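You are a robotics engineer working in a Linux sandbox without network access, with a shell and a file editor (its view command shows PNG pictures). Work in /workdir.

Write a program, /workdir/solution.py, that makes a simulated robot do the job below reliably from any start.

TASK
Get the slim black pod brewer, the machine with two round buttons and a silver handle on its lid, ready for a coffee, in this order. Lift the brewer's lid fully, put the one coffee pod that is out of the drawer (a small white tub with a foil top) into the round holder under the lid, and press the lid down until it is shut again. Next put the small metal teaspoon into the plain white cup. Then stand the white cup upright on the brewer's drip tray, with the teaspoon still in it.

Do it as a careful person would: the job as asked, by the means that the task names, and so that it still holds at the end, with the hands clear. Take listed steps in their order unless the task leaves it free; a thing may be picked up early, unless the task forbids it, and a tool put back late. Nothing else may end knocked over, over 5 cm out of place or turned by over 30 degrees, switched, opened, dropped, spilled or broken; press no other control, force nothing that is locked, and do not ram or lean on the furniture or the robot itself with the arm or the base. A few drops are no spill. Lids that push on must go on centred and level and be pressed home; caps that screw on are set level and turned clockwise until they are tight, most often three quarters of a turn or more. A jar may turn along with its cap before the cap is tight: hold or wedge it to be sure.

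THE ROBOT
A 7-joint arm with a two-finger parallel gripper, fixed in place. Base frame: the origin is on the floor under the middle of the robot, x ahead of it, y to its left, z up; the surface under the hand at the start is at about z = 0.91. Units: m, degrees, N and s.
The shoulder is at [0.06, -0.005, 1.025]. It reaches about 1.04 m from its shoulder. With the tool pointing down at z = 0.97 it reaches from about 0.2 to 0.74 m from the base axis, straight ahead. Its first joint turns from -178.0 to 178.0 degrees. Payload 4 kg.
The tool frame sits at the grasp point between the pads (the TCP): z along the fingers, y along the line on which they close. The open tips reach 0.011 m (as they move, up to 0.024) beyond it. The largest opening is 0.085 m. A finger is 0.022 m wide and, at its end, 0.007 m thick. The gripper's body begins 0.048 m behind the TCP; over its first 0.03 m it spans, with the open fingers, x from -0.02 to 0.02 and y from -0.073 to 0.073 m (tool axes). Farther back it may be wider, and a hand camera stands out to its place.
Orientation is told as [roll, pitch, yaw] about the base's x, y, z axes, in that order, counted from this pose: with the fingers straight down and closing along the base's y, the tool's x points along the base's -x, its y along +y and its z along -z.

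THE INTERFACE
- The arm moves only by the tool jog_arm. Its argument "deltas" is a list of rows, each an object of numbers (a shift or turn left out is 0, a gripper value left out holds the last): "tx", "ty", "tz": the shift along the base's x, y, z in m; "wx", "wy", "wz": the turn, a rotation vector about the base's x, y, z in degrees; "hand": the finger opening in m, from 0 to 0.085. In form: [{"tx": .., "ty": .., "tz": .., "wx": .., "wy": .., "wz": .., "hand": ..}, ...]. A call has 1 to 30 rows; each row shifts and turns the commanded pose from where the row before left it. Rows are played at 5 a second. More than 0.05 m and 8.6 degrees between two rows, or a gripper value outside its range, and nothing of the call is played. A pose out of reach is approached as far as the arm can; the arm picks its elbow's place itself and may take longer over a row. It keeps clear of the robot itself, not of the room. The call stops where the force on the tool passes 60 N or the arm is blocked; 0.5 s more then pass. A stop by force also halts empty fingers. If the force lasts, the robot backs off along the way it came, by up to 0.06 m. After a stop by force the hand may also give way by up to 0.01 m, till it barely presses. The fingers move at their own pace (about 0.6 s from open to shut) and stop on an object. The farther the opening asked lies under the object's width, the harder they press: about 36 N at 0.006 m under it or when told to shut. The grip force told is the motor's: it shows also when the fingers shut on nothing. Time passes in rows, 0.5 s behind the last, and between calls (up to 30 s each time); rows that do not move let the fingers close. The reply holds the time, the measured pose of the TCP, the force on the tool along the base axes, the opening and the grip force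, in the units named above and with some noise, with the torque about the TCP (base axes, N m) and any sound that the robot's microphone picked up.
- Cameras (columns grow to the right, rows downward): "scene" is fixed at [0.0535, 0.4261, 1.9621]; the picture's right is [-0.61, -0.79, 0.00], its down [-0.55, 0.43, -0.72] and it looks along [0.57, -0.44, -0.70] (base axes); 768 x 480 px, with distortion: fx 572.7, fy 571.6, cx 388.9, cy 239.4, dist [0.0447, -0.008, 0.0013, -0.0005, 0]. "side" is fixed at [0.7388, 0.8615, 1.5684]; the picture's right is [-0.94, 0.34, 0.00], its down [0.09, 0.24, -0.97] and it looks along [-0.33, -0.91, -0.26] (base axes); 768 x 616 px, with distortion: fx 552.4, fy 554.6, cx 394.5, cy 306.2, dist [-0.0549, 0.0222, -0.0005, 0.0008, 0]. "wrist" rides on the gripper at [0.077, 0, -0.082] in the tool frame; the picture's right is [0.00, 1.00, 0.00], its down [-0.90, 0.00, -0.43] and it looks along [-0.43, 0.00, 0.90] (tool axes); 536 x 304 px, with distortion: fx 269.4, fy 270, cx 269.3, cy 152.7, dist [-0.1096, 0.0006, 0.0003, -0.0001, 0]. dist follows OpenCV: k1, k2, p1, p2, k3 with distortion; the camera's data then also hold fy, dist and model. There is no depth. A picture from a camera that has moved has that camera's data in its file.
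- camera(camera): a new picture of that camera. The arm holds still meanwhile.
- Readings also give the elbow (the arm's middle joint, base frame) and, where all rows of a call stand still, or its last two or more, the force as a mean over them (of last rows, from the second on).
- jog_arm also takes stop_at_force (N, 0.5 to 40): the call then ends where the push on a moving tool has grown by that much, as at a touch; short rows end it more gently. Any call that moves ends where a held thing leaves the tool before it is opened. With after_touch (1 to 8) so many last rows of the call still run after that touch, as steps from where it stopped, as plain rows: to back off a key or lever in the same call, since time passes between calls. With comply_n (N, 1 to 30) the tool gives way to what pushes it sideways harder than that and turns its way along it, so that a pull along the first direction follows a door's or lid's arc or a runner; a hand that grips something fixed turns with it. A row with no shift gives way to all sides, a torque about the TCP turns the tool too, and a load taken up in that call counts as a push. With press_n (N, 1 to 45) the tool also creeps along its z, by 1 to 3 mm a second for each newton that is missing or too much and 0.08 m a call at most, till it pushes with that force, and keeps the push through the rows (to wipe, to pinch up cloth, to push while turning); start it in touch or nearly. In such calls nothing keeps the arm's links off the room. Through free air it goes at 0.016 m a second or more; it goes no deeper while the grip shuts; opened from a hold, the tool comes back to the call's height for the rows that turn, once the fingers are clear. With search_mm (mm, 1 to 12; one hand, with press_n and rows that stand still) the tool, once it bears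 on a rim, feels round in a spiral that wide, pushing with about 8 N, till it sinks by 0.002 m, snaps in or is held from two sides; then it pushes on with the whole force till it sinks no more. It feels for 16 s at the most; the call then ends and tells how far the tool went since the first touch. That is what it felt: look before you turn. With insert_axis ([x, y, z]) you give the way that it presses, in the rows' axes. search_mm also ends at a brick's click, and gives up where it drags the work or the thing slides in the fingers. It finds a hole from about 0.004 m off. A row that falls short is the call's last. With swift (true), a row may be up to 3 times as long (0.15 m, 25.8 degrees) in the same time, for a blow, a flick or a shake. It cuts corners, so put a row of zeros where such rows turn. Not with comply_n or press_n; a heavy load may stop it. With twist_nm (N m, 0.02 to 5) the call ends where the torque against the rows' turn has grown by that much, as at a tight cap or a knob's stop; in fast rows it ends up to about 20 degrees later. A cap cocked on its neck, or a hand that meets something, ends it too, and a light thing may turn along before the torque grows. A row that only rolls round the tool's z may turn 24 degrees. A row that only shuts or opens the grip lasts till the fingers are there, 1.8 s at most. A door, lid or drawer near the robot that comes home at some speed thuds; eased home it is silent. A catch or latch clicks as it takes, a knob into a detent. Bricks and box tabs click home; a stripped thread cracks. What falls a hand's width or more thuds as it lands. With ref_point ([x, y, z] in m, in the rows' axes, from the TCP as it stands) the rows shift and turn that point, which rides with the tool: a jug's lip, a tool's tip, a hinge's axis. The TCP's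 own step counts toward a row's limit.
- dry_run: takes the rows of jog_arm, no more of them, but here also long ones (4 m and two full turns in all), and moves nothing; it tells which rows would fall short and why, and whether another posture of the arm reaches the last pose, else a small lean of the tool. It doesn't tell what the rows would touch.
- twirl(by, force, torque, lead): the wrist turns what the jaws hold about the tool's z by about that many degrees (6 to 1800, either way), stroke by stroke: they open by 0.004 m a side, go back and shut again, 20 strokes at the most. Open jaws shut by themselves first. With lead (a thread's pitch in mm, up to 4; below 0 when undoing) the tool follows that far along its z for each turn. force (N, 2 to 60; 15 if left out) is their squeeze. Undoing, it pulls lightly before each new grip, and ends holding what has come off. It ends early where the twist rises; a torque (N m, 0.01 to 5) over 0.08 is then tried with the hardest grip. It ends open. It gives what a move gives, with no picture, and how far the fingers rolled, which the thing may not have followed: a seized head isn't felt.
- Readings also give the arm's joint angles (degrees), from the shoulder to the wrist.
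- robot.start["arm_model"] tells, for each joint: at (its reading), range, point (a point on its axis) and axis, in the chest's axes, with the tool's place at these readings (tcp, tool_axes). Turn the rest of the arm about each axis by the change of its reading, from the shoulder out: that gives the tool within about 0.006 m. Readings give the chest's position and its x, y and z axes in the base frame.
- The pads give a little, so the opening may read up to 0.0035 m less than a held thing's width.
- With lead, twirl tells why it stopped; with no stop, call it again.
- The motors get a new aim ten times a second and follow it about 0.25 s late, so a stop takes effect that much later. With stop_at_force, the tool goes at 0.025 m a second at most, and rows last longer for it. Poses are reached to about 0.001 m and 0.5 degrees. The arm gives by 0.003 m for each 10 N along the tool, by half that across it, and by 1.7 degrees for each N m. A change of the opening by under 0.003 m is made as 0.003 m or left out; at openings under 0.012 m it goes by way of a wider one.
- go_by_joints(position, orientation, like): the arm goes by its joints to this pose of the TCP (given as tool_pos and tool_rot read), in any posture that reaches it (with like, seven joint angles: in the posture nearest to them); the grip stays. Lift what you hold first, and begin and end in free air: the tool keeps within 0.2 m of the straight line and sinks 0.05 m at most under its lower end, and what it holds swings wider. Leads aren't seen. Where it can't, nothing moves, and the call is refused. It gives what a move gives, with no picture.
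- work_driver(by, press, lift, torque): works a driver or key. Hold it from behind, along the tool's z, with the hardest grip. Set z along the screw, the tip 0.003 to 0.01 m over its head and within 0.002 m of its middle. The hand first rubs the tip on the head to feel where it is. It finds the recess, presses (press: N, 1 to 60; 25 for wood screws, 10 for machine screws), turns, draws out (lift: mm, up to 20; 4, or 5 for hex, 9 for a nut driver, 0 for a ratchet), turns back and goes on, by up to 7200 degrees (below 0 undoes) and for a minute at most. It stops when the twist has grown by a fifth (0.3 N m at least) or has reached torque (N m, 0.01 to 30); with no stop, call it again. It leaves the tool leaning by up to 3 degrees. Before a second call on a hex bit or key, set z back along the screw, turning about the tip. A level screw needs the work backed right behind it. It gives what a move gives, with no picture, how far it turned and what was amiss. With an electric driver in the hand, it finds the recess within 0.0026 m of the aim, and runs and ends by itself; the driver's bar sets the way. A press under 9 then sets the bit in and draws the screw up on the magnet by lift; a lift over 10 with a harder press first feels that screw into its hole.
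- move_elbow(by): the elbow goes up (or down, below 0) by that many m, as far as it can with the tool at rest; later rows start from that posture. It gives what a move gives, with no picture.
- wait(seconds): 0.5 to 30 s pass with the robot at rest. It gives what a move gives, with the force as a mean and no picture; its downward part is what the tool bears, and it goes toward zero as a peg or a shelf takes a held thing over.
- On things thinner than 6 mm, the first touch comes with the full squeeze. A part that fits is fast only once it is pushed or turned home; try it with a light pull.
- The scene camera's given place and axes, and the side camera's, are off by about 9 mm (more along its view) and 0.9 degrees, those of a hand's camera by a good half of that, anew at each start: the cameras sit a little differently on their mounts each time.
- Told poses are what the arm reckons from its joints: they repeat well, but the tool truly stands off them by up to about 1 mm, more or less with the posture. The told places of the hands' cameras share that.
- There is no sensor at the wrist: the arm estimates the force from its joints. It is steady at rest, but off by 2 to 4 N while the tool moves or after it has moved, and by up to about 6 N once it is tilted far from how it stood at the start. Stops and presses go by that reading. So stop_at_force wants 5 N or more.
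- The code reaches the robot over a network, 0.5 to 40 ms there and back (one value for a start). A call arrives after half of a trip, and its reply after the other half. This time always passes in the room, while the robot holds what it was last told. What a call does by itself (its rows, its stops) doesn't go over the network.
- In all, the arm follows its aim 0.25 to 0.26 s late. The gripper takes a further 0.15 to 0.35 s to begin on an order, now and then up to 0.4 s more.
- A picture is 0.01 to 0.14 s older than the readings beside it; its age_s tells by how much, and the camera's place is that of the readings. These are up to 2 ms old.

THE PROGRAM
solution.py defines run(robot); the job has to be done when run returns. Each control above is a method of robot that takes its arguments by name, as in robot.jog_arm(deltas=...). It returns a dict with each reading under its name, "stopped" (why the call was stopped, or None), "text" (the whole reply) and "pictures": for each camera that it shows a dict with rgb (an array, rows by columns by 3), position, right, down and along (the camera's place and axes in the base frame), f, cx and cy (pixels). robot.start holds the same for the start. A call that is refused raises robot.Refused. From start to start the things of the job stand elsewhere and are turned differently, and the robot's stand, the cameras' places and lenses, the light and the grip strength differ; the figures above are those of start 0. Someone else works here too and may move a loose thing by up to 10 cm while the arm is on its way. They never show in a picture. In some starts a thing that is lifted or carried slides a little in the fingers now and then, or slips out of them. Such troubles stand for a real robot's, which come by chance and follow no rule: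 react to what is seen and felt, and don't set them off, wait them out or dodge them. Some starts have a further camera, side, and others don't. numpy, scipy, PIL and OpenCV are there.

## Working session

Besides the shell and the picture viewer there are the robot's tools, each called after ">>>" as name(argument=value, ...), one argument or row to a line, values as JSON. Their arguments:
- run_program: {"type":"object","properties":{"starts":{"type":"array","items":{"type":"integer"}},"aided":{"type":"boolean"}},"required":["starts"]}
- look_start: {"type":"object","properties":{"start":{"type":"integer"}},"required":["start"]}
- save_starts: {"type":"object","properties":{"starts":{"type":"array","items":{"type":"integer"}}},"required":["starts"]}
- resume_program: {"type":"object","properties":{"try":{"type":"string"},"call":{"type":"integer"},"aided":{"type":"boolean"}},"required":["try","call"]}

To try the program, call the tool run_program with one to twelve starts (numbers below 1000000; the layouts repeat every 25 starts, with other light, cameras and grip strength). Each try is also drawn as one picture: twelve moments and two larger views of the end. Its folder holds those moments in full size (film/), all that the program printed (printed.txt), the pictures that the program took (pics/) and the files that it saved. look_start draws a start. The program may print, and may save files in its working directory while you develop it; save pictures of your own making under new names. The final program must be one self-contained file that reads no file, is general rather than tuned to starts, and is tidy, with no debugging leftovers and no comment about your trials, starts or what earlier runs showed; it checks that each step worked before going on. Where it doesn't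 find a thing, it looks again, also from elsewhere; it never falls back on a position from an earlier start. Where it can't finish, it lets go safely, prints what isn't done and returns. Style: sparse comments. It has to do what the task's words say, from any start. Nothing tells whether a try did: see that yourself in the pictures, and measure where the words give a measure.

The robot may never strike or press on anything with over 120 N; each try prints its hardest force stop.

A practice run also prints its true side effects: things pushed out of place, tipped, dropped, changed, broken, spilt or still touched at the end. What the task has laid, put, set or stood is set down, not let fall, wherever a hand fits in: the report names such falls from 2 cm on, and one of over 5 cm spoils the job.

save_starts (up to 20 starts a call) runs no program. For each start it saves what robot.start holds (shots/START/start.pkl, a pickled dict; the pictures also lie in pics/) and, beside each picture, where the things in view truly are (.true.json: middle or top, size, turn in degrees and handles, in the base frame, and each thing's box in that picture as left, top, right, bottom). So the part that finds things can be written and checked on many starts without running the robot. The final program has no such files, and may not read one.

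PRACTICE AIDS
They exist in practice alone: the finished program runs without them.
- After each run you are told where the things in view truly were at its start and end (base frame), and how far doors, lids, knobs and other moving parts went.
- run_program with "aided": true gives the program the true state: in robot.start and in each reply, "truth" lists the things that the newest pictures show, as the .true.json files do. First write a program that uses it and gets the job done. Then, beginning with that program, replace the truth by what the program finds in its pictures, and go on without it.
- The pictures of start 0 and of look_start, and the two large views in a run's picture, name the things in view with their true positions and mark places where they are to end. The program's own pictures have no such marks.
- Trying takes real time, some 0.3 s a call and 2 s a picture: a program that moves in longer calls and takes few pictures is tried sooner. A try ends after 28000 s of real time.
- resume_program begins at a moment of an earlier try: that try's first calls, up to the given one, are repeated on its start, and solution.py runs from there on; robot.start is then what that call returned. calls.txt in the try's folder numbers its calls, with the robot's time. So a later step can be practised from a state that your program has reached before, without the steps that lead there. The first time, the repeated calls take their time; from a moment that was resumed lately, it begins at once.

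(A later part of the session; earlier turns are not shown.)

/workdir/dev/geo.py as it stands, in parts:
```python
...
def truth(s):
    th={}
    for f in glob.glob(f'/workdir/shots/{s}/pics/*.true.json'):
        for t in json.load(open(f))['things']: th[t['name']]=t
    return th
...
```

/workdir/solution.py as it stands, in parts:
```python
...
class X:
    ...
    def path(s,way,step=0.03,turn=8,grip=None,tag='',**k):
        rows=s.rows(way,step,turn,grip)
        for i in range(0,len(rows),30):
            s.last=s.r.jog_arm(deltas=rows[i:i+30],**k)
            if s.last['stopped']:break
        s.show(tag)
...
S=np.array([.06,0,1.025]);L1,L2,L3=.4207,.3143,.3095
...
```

View /workdir/v/a.png

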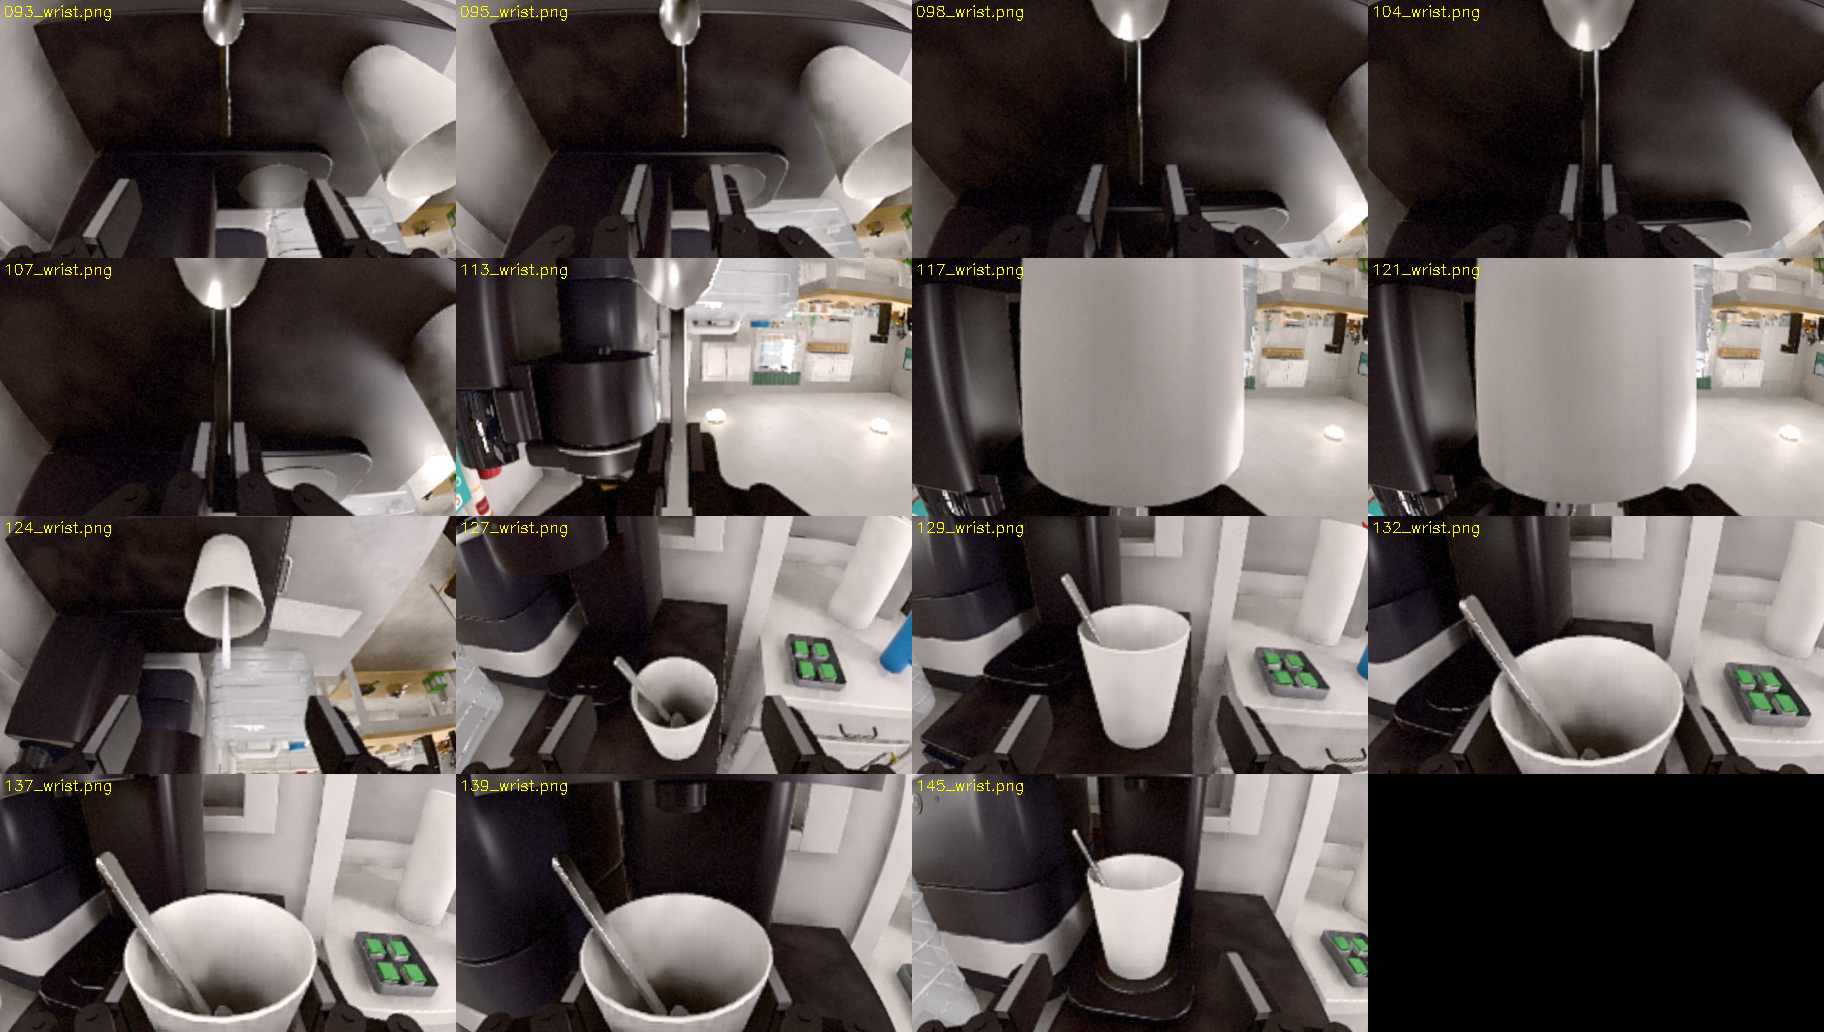

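View /workdir/v/b.png

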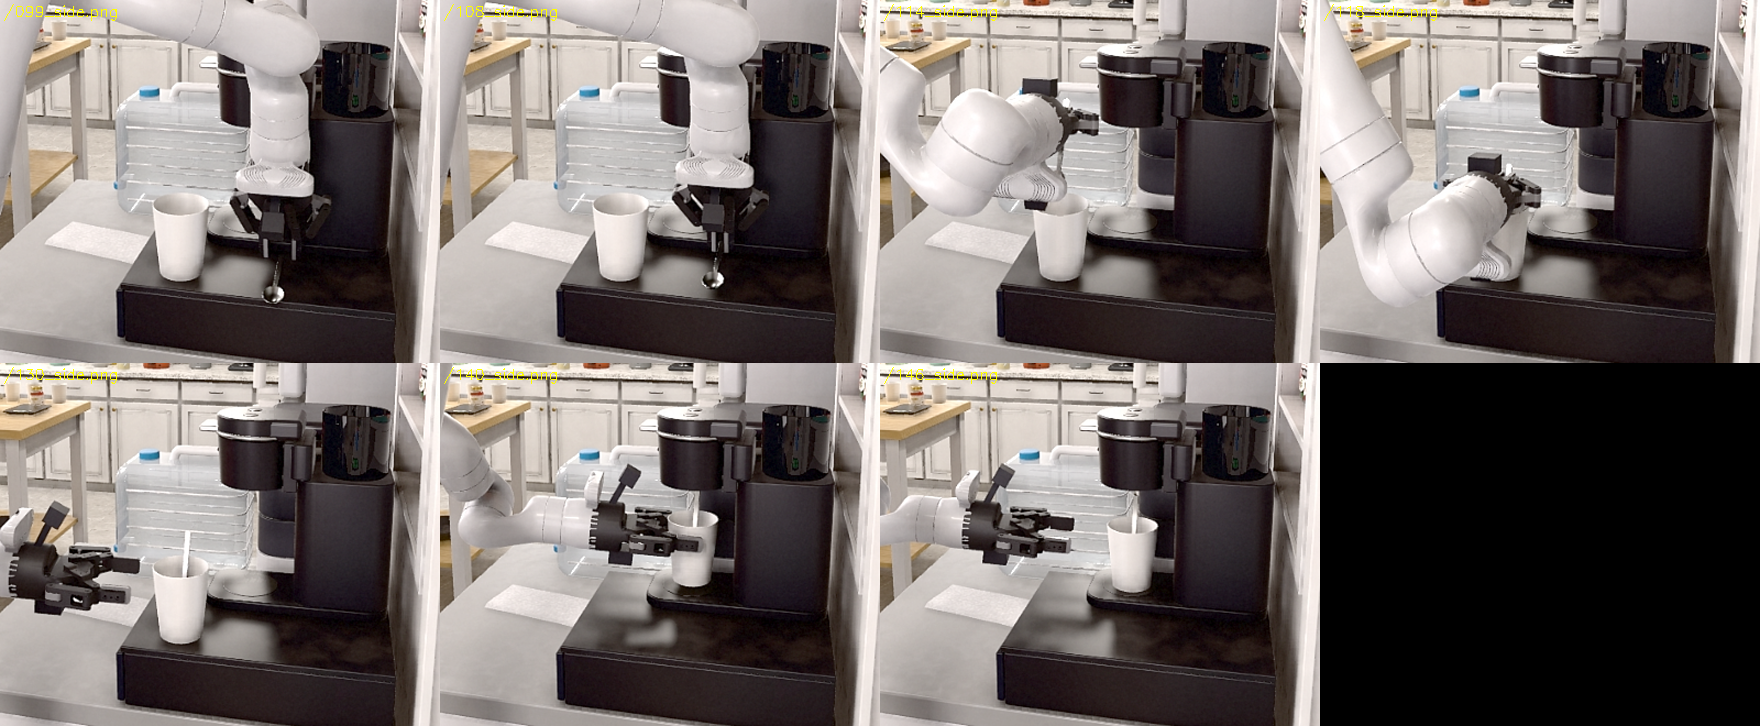

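```bash
mkdir -p /workdir/src; cd /workdir/src; cat > a_core.py <<'E'
"""Gets the pod brewer ready: lid up, pod in, lid shut, teaspoon into the cup, cup onto the tray."""
from collections import namedtuple
from itertools import product

import cv2
import numpy as np
from scipy import ndimage, optimize
from scipy.spatial.transform import Rotation

UP = np.array([0.0, 0.0, 1.0])
TOOL_DOWN = np.diag([-1.0, 1.0, -1.0])
OPEN = 0.085

# Brewer frame: origin under its middle, x out of its front, z up.
PIVOT = np.array([-0.005, 0.0, 0.284])
HOLDER = np.array([0.065, 0.0, 0.252])
TRAY = np.array([0.068, 0.0, 0.0165])
LID_OPEN = 80.0
STAND_HEIGHT = 0.085
STAND = (-0.135, 0.215, -0.06, 0.185)

# Space round the brewer that the arm stays out of, as x, y and z ranges.
KEEP_OUT = [
    (*STAND, -0.3, 0.0),
    (-0.2, 0.5, -0.5, 0.2, -0.5, -STAND_HEIGHT),
    (0.2, 0.25, 0.0, 0.12, -0.1, -0.04),
    (-0.6, 0.05, 0.24, 1.5, -0.5, -0.06),
    (-0.6, 0.08, 0.48, 1.5, -0.5, 0.15),
    (-0.6, -0.15, -1.0, 1.5, -0.5, 1.2),
    (-0.2, 0.07, -0.6, 0.21, 0.585, 1.2),
    (-0.2, 0.0, 0.12, 0.16, 0.555, 0.6),
    (-0.2, -0.09, 0.12, 0.16, 0.39, 0.6),
    (-0.2, 0.09, -0.4, -0.078, -0.1, 0.26),
    (0.09, 0.36, -0.4, -0.165, -0.1, 0.17),
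]

Pose = namedtuple("Pose", "p R")
Solid = namedtuple("Solid", "centre R half round")
Tub = namedtuple("Tub", "top bottom height")
POD = Tub(0.0215, 0.0165, 0.044)
CUP = Tub(0.038, 0.028, 0.095)
SPOON_LENGTH = 0.135


class Failed(Exception):
    pass


def unit(v):
    return np.asarray(v, float) / np.linalg.norm(v, axis=-1, keepdims=True)


def turn(vector):
    return Rotation.from_rotvec(vector).as_matrix()


def turn_of(R):
    return Rotation.from_matrix(R).as_rotvec()


def level(azimuth):
    return np.array([np.cos(np.radians(azimuth)), np.sin(np.radians(azimuth)), 0.0])


def azimuth_of(v):
    return np.degrees(np.arctan2(v[1], v[0]))


def hand(azimuth, pitch, camera_up=True):
    """Tool axes of a hand that comes from this azimuth and points down by this pitch."""
    c, s = np.cos(np.radians(pitch)), np.sin(np.radians(pitch))
    z = -level(azimuth) * c - UP * s
    x = (UP * c - level(azimuth) * s) * (1 if camera_up else -1)
    return np.column_stack([x, np.cross(z, x), z])


def tip_reach(opening):
    return 0.024 - 0.057 + np.sqrt(0.057 ** 2 - (opening / 2 - 0.005) ** 2)


def shifted(pose, by):
    return Pose(pose.p + by, pose.R)


def between(way, step, degrees):
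    """The poses along a way, in steps of at most this size, without the first."""
    poses = []
    for a, b in zip(way, way[1:]):
        spin = turn_of(b.R @ a.R.T)
        n = int(np.ceil(max(np.linalg.norm(b.p - a.p) / step, np.degrees(np.linalg.norm(spin)) / degrees, 1)))
        poses += [Pose(a.p + (b.p - a.p) * k / n, turn(spin * k / n) @ a.R) for k in range(1, n + 1)]
    return poses


class Brewer:
    def __init__(self, origin, facing, lid=0.0):
        self.origin, self.facing, self.lid = np.array(origin, float), facing, lid
        self.R = turn(UP * np.radians(facing))

    def at(self, *local):
        return self.origin + np.squeeze(np.array(local, float)) @ self.R.T

    def local(self, points):
        return (points - self.origin) @ self.R

    def lid_axes(self, angle=None):
        return self.R @ turn([0, -np.radians(self.lid if angle is None else angle), 0])

    def on_lid(self, points, angle=None):
        """Places of points that ride on the lid, given from its hinge."""
        return self.at(PIVOT) + np.asarray(points, float) @ self.lid_axes(angle).T

    def hand(self, azimuth, pitch, camera_up=True):
        return hand(self.facing + azimuth, pitch, camera_up)

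    def box(self, ranges, rounded=False):
        low, high = np.reshape(ranges, (3, 2)).T
        return Solid(self.at((low + high) / 2), self.R, (high - low) / 2, rounded)

    def body(self):
        return [self.box((-0.133, 0.133, -0.058, 0.058, 0, TRAY[2])),
                self.box((-0.133, 0.003, -0.058, 0.058, 0, 0.2)),
                self.box((-0.133, 0.02, -0.058, 0.058, 0.185, 0.255)),
                self.box((-0.127, -0.03, -0.048, 0.048, 0.2, 0.29), True),
                self.box((0.011, 0.119, -0.054, 0.054, 0.175, 0.252), True),
                self.box((0.053, 0.077, -0.012, 0.012, 0.165, 0.18), True)]

    def lid_solids(self):
        parts = [((0.07, 0, -0.0175), (0.06, 0.06, 0.015), True),
                 ((0.015, 0, -0.0175), (0.025, 0.045, 0.015), False),
                 ((0.138, 0, -0.024), (0.015, 0.025, 0.004), False)]
        return [Solid(self.on_lid(centre), self.lid_axes(), np.array(half), rounded) for centre, half, rounded in parts]


def distances(points, solids):
    nearest = np.full(points.shape[:-1], np.inf)
    for solid in solids:
        d = np.abs((points - solid.centre) @ solid.R)
        if solid.round:
            d = np.stack([np.hypot(d[..., 0], d[..., 1]) - solid.half[0], d[..., 2] - solid.half[2]], -1)
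        else:
            d = d - solid.half
        nearest = np.minimum(nearest, np.linalg.norm(np.maximum(d, 0), axis=-1) + np.minimum(d.max(-1), 0))
    return nearest


def hand_balls(opening, tips=True):
    """Balls (x, y, z, radius in tool axes) that fill the hand."""
    pad, tip = opening / 2 + 0.004, tip_reach(opening)
    knuckle = 0.045 + 0.12 * opening
    balls = [(0, 0, -0.07, 0.022), (0, 0, -0.105, 0.038), (-0.046, 0, -0.098, 0.02),
             (0.0835, 0, -0.0955, 0.022), (0.055, 0, -0.11, 0.014), (0.06, 0, -0.15, 0.022)]
    balls += [(0, 0, z, 0.046) for z in (-0.145, -0.185, -0.225, -0.265, -0.31)]
    for side in (-1, 1):
        balls += [(0, side * (pad + 0.004), tip - 0.028, 0.012), (0, side * (pad + 0.012), tip - 0.05, 0.018),
                  (0, side * knuckle, -0.062, 0.018), (0, side * (knuckle - 0.012), -0.085, 0.019),
                  (0.06, side * 0.027, -0.15, 0.022)]
        if tips:
            balls += [(x, side * pad, tip - 0.006, 0.006) for x in (-0.005, 0.005)]
    return np.array(balls)


def clearance(poses, balls, solids):
    p, R = np.array([pose.p for pose in poses]), np.array([pose.R for pose in poses])
    points = p[:, None] + np.einsum("nij,kj->nki", R, balls[:, :3])
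    return (distances(points, solids) - balls[:, 3]).min()


def euler(a, b, c):
    return Rotation.from_euler("ZYZ", np.column_stack([a, b, c]), degrees=True).as_matrix()


def euler_angles(R):
    """Both sets of z-y-z angles of these turns."""
    angles = np.degrees([np.arctan2(R[:, 1, 2], R[:, 0, 2]), np.arccos(np.clip(R[:, 2, 2], -1, 1)),
                         np.arctan2(R[:, 2, 1], -R[:, 2, 0])]).T
    return angles, (angles * [1, -1, 1] + [360, 180, 360]) % 360 - 180


class Linkage:
    """The arm as a ball shoulder, a hinged elbow and a ball wrist."""
    FLANGE = np.diag([-1.0, -1.0, 1.0])

    def __init__(self, start):
        model = start["arm_model"]
        points = np.array(model["point"])
        self.shoulder = np.array([points[0, 0], points[0, 1], points[1, 2]]) + start["chest position"]
        self.upper, self.fore, self.wrist = np.linalg.norm(np.diff([*points[1::2], model["tcp"]], axis=0), axis=1)
        self.low, self.high = np.array(model["range"]).T
        self.mast = [Solid(np.array([-0.09, 0.145, 1.1]), np.eye(3), np.array([0.03, 0.03, 0.4]), True),
                     Solid(np.array([-0.07, 0.12, 1.53]), np.eye(3), np.array([0.09, 0.09, 0.06]), True)]

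    def forward(self, q):
        """Tool poses, and points along the upper arm and forearm."""
        upper = euler(q[:, 0], q[:, 1], -q[:, 2])
        fore = upper @ turn(np.outer(np.radians(q[:, 3]), [0, 1, 0]))
        tool = fore @ euler(-q[:, 4], q[:, 5], -q[:, 6]) @ self.FLANGE
        elbow = self.shoulder + self.upper * upper[:, :, 2]
        wrist = elbow + self.fore * fore[:, :, 2]
        links = [a + (b - a) * f for a, b in ((self.shoulder, elbow), (elbow, wrist)) for f in (0.25, 0.5, 0.75, 1)]
        return [Pose(*pose) for pose in zip(wrist + self.wrist * tool[:, :, 2], tool)], np.stack(links, 1)

    def link_clearance(self, q, solids):
        return distances(self.forward(q)[1], solids + self.mast).min() - 0.06

    def inverse(self, poses, swivel):
        """Joint paths through these poses, one for each branch, with the elbow this far from upright."""
        p, R = np.array([pose.p for pose in poses]), np.array([pose.R for pose in poses])
        reach = p - self.wrist * R[:, :, 2] - self.shoulder
        span = np.linalg.norm(reach, axis=1, keepdims=True)
        if span.max() > self.upper + self.fore - 0.01 or span.min() < 0.2:
            return []
        axis = reach / span
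        high = unit(UP - axis[:, 2:] * axis)
        out = np.cos(np.radians(swivel)) * high + np.sin(np.radians(swivel)) * np.cross(high, axis)
        along = (self.upper ** 2 - self.fore ** 2 + span ** 2) / (2 * span)
        elbow = along * axis + np.sqrt(self.upper ** 2 - along ** 2) * out
        z, fore = unit(elbow), unit(reach - elbow)
        y = unit(np.cross(z, fore))
        upper = np.stack([np.cross(y, z), y, z], -1)
        rest = np.stack([np.cross(y, fore), y, fore], 1) @ R @ self.FLANGE
        bend = np.degrees(np.arccos((z * fore).sum(1)))
        return [np.unwrap(np.column_stack([a * [1, 1, -1], bend, b * [-1, 1, -1]]), period=360, axis=0)
                for a in euler_angles(upper) for b in euler_angles(rest)]

    def posture(self, poses, now, solids):
        """The best joint angles from which to follow these poses, with their cost."""
        best = (np.inf, None)
        for swivel in (15, 0, 30, -15, 45, -30, -45):
            for q in self.inverse(poses, swivel):
                room = np.minimum(q - self.low, self.high - q)
                room[1:, [0, 2]] = 90
                if room.min() < 2 or abs(q[0, [0, 2]]).max() > 140:
                    continue
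                cost = (0.002 * abs(q[0] - now).sum() + 0.006 * abs(swivel - 10) + 0.003 * abs(q[0, 2])
                        + 0.04 * np.maximum(20 - room.min(0), 0).sum() + 0.5 * (q[0, 5] < 0))
                if cost < best[0] and self.link_clearance(q, solids) > 0.025:
                    best = (cost, q[0])
        return best


class Arm:
    def __init__(self, robot):
        self.robot, self.state = robot, robot.start
        self.linkage = Linkage(robot.start)
        self.random = np.random.default_rng(0)

    @property
    def pose(self):
        R = Rotation.from_euler("xyz", self.state["tool_rot"], degrees=True).as_matrix()
        return Pose(np.array(self.state["tool_pos"]), R @ TOOL_DOWN)

    @property
    def joints(self):
        return np.array(self.state["joint angles"])

    @property
    def opening(self):
        return float(np.clip(self.state["grip_width"], 0, OPEN))

    def follow(self, *way, step=0.025, opening=None, touch=None):
        """Moves the tool in straight lines; tells whether it got to the end."""
        poses = [self.pose] + between([self.pose, *way], step, 7)
        rows = [dict(zip(("tx", "ty", "tz", "wx", "wy", "wz"),
                         map(float, (*(b.p - a.p), *np.degrees(turn_of(b.R @ a.R.T))))))
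                for a, b in zip(poses, poses[1:])]
        if opening is not None:
            rows[0]["hand"] = float(opening)
        options = {} if touch is None else {"stop_at_force": touch}
        for first in range(0, len(rows), 30):
            self.state = self.robot.jog_arm(deltas=rows[first:first + 30], **options)
            if self.state["stopped"]:
                return False
        return np.linalg.norm(self.pose.p - way[-1].p) < 0.006

    def grip(self, opening):
        self.state = self.robot.jog_arm(deltas=[{"hand": float(np.clip(opening, 0, OPEN))}])

    def route(self, goal, balls, solids):
        """Joint angles to pass on the way to the goal, clear of the solids."""
        linkage, start = self.linkage, self.joints

        def gap(*corners):
            q = np.vstack([np.linspace(a, b, int(abs(b - a).max() / 4) + 2) for a, b in zip(corners, corners[1:])])
            return min(clearance(linkage.forward(q)[0], balls, solids), linkage.link_clearance(q, solids))

        needed = min(0.03, gap(start, start) - 0.004, gap(goal, goal) - 0.004)
        if gap(start, goal) > needed:
            return [goal]
        for spread in (5, 10, 20, 35):
            share = self.random.uniform(0.1, 0.9, (120, 1))
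            vias = start + share * (goal - start) + self.random.normal(0, spread, (120, 7))
            for via in np.clip(vias, linkage.low + 5, linkage.high - 5):
                if gap(via, via) > needed and gap(start, via, goal) > needed:
                    return [via, goal]
        return None

    def swing(self, pose, goal, balls, solids):
        """Goes to a pose through free air by the joints; tells whether it got there."""
        corners = self.route(goal, balls, solids)
        if corners is None:
            return False
        corners = [self.joints] + corners
        stops = np.vstack([np.linspace(a, b, int(abs(b - a).max() / 50) + 2)[1:] for a, b in zip(corners, corners[1:])])
        for q, stop in zip(stops, self.linkage.forward(stops)[0][:-1] + [pose]):
            angles = Rotation.from_matrix(stop.R @ TOOL_DOWN).as_euler("xyz", degrees=True)
            try:
                self.state = self.robot.go_by_joints(position=stop.p.tolist(), orientation=angles.tolist(),
                                                     like=q.tolist())
            except self.robot.Refused:
                return False
            if self.state["stopped"]:
                return False
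        return True


E
cat > c_aided.py <<'E'
class Job:
    def __init__(self, robot):
        self.robot, self.arm = robot, Arm(robot)
        self.things = {}
        self.known = {}
        self.see()
        self.room = [self.brewer.box(r) for r in KEEP_OUT]

    def see(self, cams=()):
        for c in cams:
            r = self.robot.camera(camera=c)
            for t in r['truth']: self.known[t['name']] = t
        if not cams:
            for t in self.arm.state['truth']: self.known[t['name']] = t
        k = self.known
        self.brewer = Brewer([*k['pod brewer']['centre'][:2], 1.005], k['pod brewer']['yaw'] - 90, k['brewer lid']['now'])
        for n, t in k.items():
            if n in ('dark roast pod', 'teaspoon', 'coffee cup', 'pod brewer'):
                s = (tuple(t['centre']), t['yaw'], t['tilt'])
                if self.things.get(n) != s:
                    self.things[n] = s
                    if n != 'pod brewer': print('      ', n, self.brewer.local(np.array(t['centre'])).round(3), round((t['yaw'] - self.brewer.facing + 180) % 360 - 180), t['tilt'], 'in tool', ((np.array(t['centre']) - self.arm.pose.p) @ self.arm.pose.R).round(3))
                    else: print('      ', n, s)

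    def c(self, n):
        return np.array(self.known[n]['centre'])

    def log(self, tag):
        a = self.arm
        print(tag, a.state['time_s'], self.brewer.local(a.pose.p).round(3), 'w', a.state['grip_width'], a.state['grasp_force'], 'q', a.joints.round(), (a.state['stopped'] or '')[:110], a.state.get('heard', ''), 'lid', self.brewer.lid)
        self.see()

    def solids(self, lid=True, cup=True):
        s = self.room + self.brewer.body() + (self.brewer.lid_solids() if lid else [])
        if cup: s = s + [Solid(self.c('coffee cup'), np.eye(3), np.array([.038, .038, .048]), True)]
        return s

    def start(self, way, tag, **k):
        s = self.solids(**k)
        cost, q = self.arm.linkage.posture(way[:1] + between(way, .03, 10), self.arm.joints, s)
        if q is None: raise Failed('no posture ' + tag)
        ok = self.arm.swing(way[0], q, hand_balls(self.arm.opening), self.solids())
        self.log('swing ' + tag + ' %s cost %.2f want %s' % (ok, cost, q.round()))
        if not ok: raise Failed('no route ' + tag)

    def go(self, tag, *way, **k):
        ok = self.arm.follow(*way, **k); self.log(tag); return ok

    def all(self):
        a, b = self.arm, self.brewer
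        self.start([Pose(b.at(.2, .02, .31), b.hand(15, 25))], 'look')
        self.see(['wrist']); a.grip(0); self.see(['wrist'])
        self.go('look2', Pose(b.at(.2, .04, .25), b.hand(10, 10))); self.see(['wrist'])
        b = self.brewer
        H = b.hand(15, 0); tip = 0.011 * H[:, 0] + 0.024 * H[:, 2]
        arc = [Pose(b.on_lid([.139, 0, -.028], x) - tip, H) for x in np.linspace(0, 80.5, 21)]
        self.go('under', shifted(arc[0], -.012 * UP))
        self.go('lift', *arc, step=.02)
        self.go('back', shifted(arc[-1], -.08 * H[:, 2]), Pose(b.at(.17, .02, .33), b.hand(10, 25)), opening=OPEN)
        self.see(['wrist'])
        P = b.hand(5, 12)
        self.start([Pose(b.at(.21, .01, .12), P)], 'podlook'); self.see(['wrist'])
        off = 0.008 * P[:, 2] - 0.0045 * UP
        for k in range(3):
            g = Pose(self.c('dark roast pod') + .022 * UP - off, P)
            self.go('prepod', shifted(g, -.06 * P[:, 2]), opening=.07); self.see(['wrist'])
            if np.linalg.norm(self.c('dark roast pod') + .022 * UP - off - g.p) < .004: break
        self.go('pod', g, step=.015); self.see(['wrist'])
        a.grip(.037); self.log('grip')
        h = Pose(b.at(HOLDER) + 0.06 * UP - off, P)
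        way = [shifted(g, .012 * UP), shifted(g, .012 * UP - .085 * P[:, 2]), shifted(h, .1 * b.R[:, 0]), h]
        for w in way:
            if not self.go('carry', w): self.see(['wrist', 'scene']); return
        self.see(['wrist'])
        self.go('down', shifted(h, -.04 * UP))
        self.go('touch', shifted(h, -.06 * UP), step=.002, touch=5)
        a.grip(.05); self.log('release')
        self.go('away', shifted(h, -.03 * UP), Pose(b.at(.15, .02, .33), b.hand(10, 25)))
        self.see(['wrist']); a.grip(0)
        H = b.hand(80, 5)
        hook = lambda x, gap=0: Pose(b.on_lid([.151, 0, -.02 + gap], x) - .009 * b.R[:, 0] - .018 * H[:, 2], H)
        way = [shifted(hook(80, .012), -.08 * H[:, 2]), hook(80, .012)] + [hook(x) for x in range(75, 29, -5)]
        way.append(shifted(way[-1], .04 * UP))
        self.start(way, 'hook')
        self.go('hook', *way[1:], step=.02)
        H = b.hand(20, 20)
        press = lambda x: Pose(b.on_lid([.143, 0, -.02], x) + .011 * H[:, 0] - .024 * H[:, 2], H)
        way = [press(x) for x in (45, 35, 25, 15, 6)]
        self.start(way, 'press')
        self.go('press', *way[1:], step=.015)
        self.go('home', press(-3), step=.002, touch=8)
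        self.go('away', Pose(b.at(.2, .03, .31), H), opening=OPEN); self.see(['wrist'])
        self.start([Pose(b.at(.2, .12, .19), b.hand(0, 30))], 'spoonlook'); self.see(['wrist'])
        self.go('spoonlook2', Pose(b.at(.1, .15, .17), b.hand(0, 35))); self.see(['wrist'])
        a.grip(.035)
        for k in range(3):
            c = self.c('teaspoon'); az = self.known['teaspoon']['yaw'] + 90; d = level(az)
            H = hand(az, 73, False)
            G = c - d * .0385; G[2] = c[2] - .002
            g = Pose(G - .023 * H[:, 2] - .008 * H[:, 0], H)
            pre = shifted(g, -.09 * H[:, 2])
            if k == 0: self.start([pre, g], 'prespoon')
            else: self.go('prespoon', pre)
            self.see(['wrist'])
            if np.linalg.norm(self.c('teaspoon') - c) < .004: break
        self.go('spoon', shifted(g, .012 * UP), step=.015); self.see(['wrist'])
        self.go('touch', shifted(g, -.008 * UP), step=.002, touch=6)
        self.go('up', shifted(a.pose, .001 * UP))
        a.grip(0); self.log('grip')
        if not self.go('lift', shifted(g, .03 * UP), step=.015): self.see(['wrist', 'scene']); return
        self.see(['wrist', 'scene'])
        az = b.facing + 90
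        I = hand(az, 10, False)
        rim = self.c('coffee cup') + .0475 * UP
        way = [shifted(g, .1 * UP + .03 * d), Pose(rim + .11 * UP - .06 * b.R[:, 0], hand(az, 40, False)), Pose(rim + .115 * UP, I)]
        for w in way:
            if not self.go('carry', w): self.see(['wrist', 'scene']); return
        self.see(['wrist', 'scene'])
        rim = self.c('coffee cup') + .0475 * UP
        self.go('in', Pose(rim + .115 * UP, I), Pose(rim + .022 * UP - .012 * level(az), I), step=.015)
        a.grip(.025); self.log('release')
        self.go('away', shifted(a.pose, -.04 * I[:, 2] + .02 * UP), Pose(rim + .12 * UP + .05 * level(az), hand(az, 55, False)))
        a.grip(OPEN)
        C = b.hand(0, 5)
        self.start([Pose(rim + .07 * UP + .07 * b.R[:, 0], b.hand(0, 20))], 'cuplook'); self.see(['wrist'])
        for k in range(3):
            c = self.c('coffee cup')
            g = Pose(c + .0225 * UP - .003 * C[:, 2], C)
            self.go('precup', shifted(g, -.07 * C[:, 2])); self.see(['wrist'])
            if np.linalg.norm(self.c('coffee cup') - c) < .004: break
        self.go('cup', g, step=.015); self.see(['wrist'])
        a.grip(.068); self.log('grip')
        t = Pose(b.at(TRAY) + .07 * UP - .003 * C[:, 2], C)
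        way = [shifted(g, .026 * UP), shifted(t, .01 * UP + .09 * b.R[:, 0]), shifted(t, .008 * UP)]
        for w in way:
            if not self.go('carry', w, step=.02): self.see(['wrist', 'scene']); return
        self.see(['wrist'])
        self.go('touch', shifted(t, -.01 * UP), step=.002, touch=5)
        a.grip(OPEN); self.log('release')
        self.go('away', shifted(t, -.1 * C[:, 2])); self.see(['wrist'])


def run(robot):
    np.set_printoptions(suppress=True)
    try: Job(robot).all()
    except Failed as e: print('FAILED', e)
E
cat a_core.py c_aided.py > ../solution.py; cd ../dev; cat > fake.py <<'E'
import sys,pickle,json,numpy as np
sys.path.insert(0,'/workdir')
import solution as S
from geo import start,truth
from scipy.spatial.transform import Rotation
class Fake:
    class Refused(Exception):pass
    def __init__(s,n):
        s.start=start(n);s.start['truth']=list(truth(n).values());s.st=dict(s.start);s.arm=S.Arm(s);s.arm.state=s.st;s.L=s.arm.linkage
    def setp(s,p,R,q=None):
        s.st=dict(s.st);s.st['tool_pos']=list(p);s.st['tool_rot']=list(Rotation.from_matrix(R@S.TOOL_DOWN).as_euler('xyz',degrees=True))
        if q is None:
            c=[x[0] for sw in range(-60,61,5) for x in s.L.inverse([S.Pose(p,R)],sw)]
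            q=min(c,key=lambda x:((x-s.arm.joints)**2).sum()) if c else s.arm.joints
        s.st['joint angles']=list(q);s.arm.state=s.st;return s.st
    def jog_arm(s,deltas,**k):
        for r in deltas:
            p,R=s.arm.pose
            if 'hand' in r:s.st['grip_width']=r['hand']
            s.setp(p+[r.get(a,0) for a in('tx','ty','tz')],S.turn(np.radians([r.get(a,0) for a in('wx','wy','wz')]))@R)
        return s.st
    def go_by_joints(s,position,orientation,like):
        return s.setp(np.array(position),Rotation.from_euler('xyz',orientation,degrees=True).as_matrix()@S.TOOL_DOWN,like)
    def camera(s,camera):return s.st
if __name__=='__main__':
    for n in range(3):print('=====',n);S.run(Fake(n))
E
time python3 fake.py | grep -E '===|swing|FAIL'
```

```text
===== 0
swing look True cost 0.53 want [ 61.  20.  -0.  65.  65.  93. -86.] 0.0 [0.2  0.02 0.31] w 0.0853 0.0 q [ 61.  20.  -0.  65.  65.  93. -86.]   lid 0.0
swing podlook True cost 0.26 want [  64.   38.   -0.   84.   72.   95. -124.] 0.0 [0.21 0.01 0.12] w 0.085 0.0 q [  64.   38.   -0.   84.   72.   95. -124.]   lid 0.0
swing hook True cost 1.26 want [ 55.  -9.  60.  89. -68.  42.  75.] 0.0 [0.037 0.096 0.44 ] w 0.0 0.0 q [ 55.  -9.  60.  89. -68.  42.  75.]   lid 0.0
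swing press True cost 1.08 want [ 53.  17.  -0.  59.  68.  84. -73.] 0.0 [0.128 0.006 0.39 ] w 0.0 0.0 q [ 53.  17.  -0.  59.  68.  84. -73.]   lid 0.0
swing spoonlook True cost 0.17 want [  62.   17.   -0.   87.   57.   97. -111.] 0.0 [0.2  0.12 0.19] w 0.085 0.0 q [  62.   17.   -0.   87.   57.   97. -111.]   lid 0.0
swing prespoon True cost 0.42 want [  -1.   20.   -0.   72.  -12.   77. -133.] 0.0 [0.015 0.122 0.11 ] w 0.035 0.0 q [  -1.   20.   -0.   72.  -12.   77. -133.]   lid 0.0
swing cuplook True cost 0.61 want [  67.   21.    0.   96.   62.   99. -123.] 0.0 [0.215 0.135 0.166] w 0.085 0.0 q [  67.   21.    0.   96.   62.   99. -123.]   lid 0.0
===== 1
swing look False cost 1.24 want [ 18.  11. -60.  83.  74. 106. -96.] 0.0 [-0.052  0.236  0.124] w 0.0851 0.1 q [  -7.   18.   18.   71.   -5.   92. -157.]   lid 0.0
FAILED no route look
===== 2
swing look True cost 1.18 want [ 20.   9. -81.  87.  74.  87. -87.] 0.0 [0.2  0.02 0.31] w 0.0851 0.2 q [ 20.   9. -81.  87.  74.  87. -87.]   lid 0.0
swing podlook True cost 0.62 want [  72.   26.  -32.  111.   87.   96. -136.] 0.0 [0.21 0.01 0.12] w 0.085 0.2 q [  72.   26.  -32.  111.   87.   96. -136.]   lid 0.0
swing hook True cost 0.92 want [  4.  10.  -0.  74. -83.  77.  83.] 0.0 [0.037 0.096 0.44 ] w 0.0 0.2 q [  4.  10.  -0.  74. -83.  77.  83.]   lid 0.0
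swing press True cost 1.30 want [ 10.   9. -80.  77.  74.  73. -71.] 0.0 [0.128 0.006 0.39 ] w 0.0 0.2 q [ 10.   9. -80.  77.  74.  73. -71.]   lid 0.0
swing spoonlook True cost 0.60 want [   9.   10.  -91.  107.   68.   92. -111.] 0.0 [0.2  0.12 0.19] w 0.085 0.2 q [   9.   10.  -91.  107.   68.   92. -111.]   lid 0.0
swing prespoon True cost 0.66 want [  25.   27.   -0.   60.  -15.   85. -114.] 0.0 [0.015 0.122 0.11 ] w 0.035 0.2 q [  25.   27.   -0.   60.  -15.   85. -114.]   lid 0.0
swing cuplook True cost 0.99 want [  29.   12.  -77.  119.   74.   98. -127.] 0.0 [0.215 0.135 0.166] w 0.085 0.2 q [  29.   12.  -77.  119.   74.   98. -127.]   lid 0.0/workdir/solution.py:271: UserWarning: Gimbal lock detected. Setting third angle to zero since it is not possible to uniquely determine all angles.
  self.state = self.robot.jog_arm(deltas=rows[first:first + 30], **options)

real	0m18.090s
user	0m14.728s
sys	0m0.334s
```

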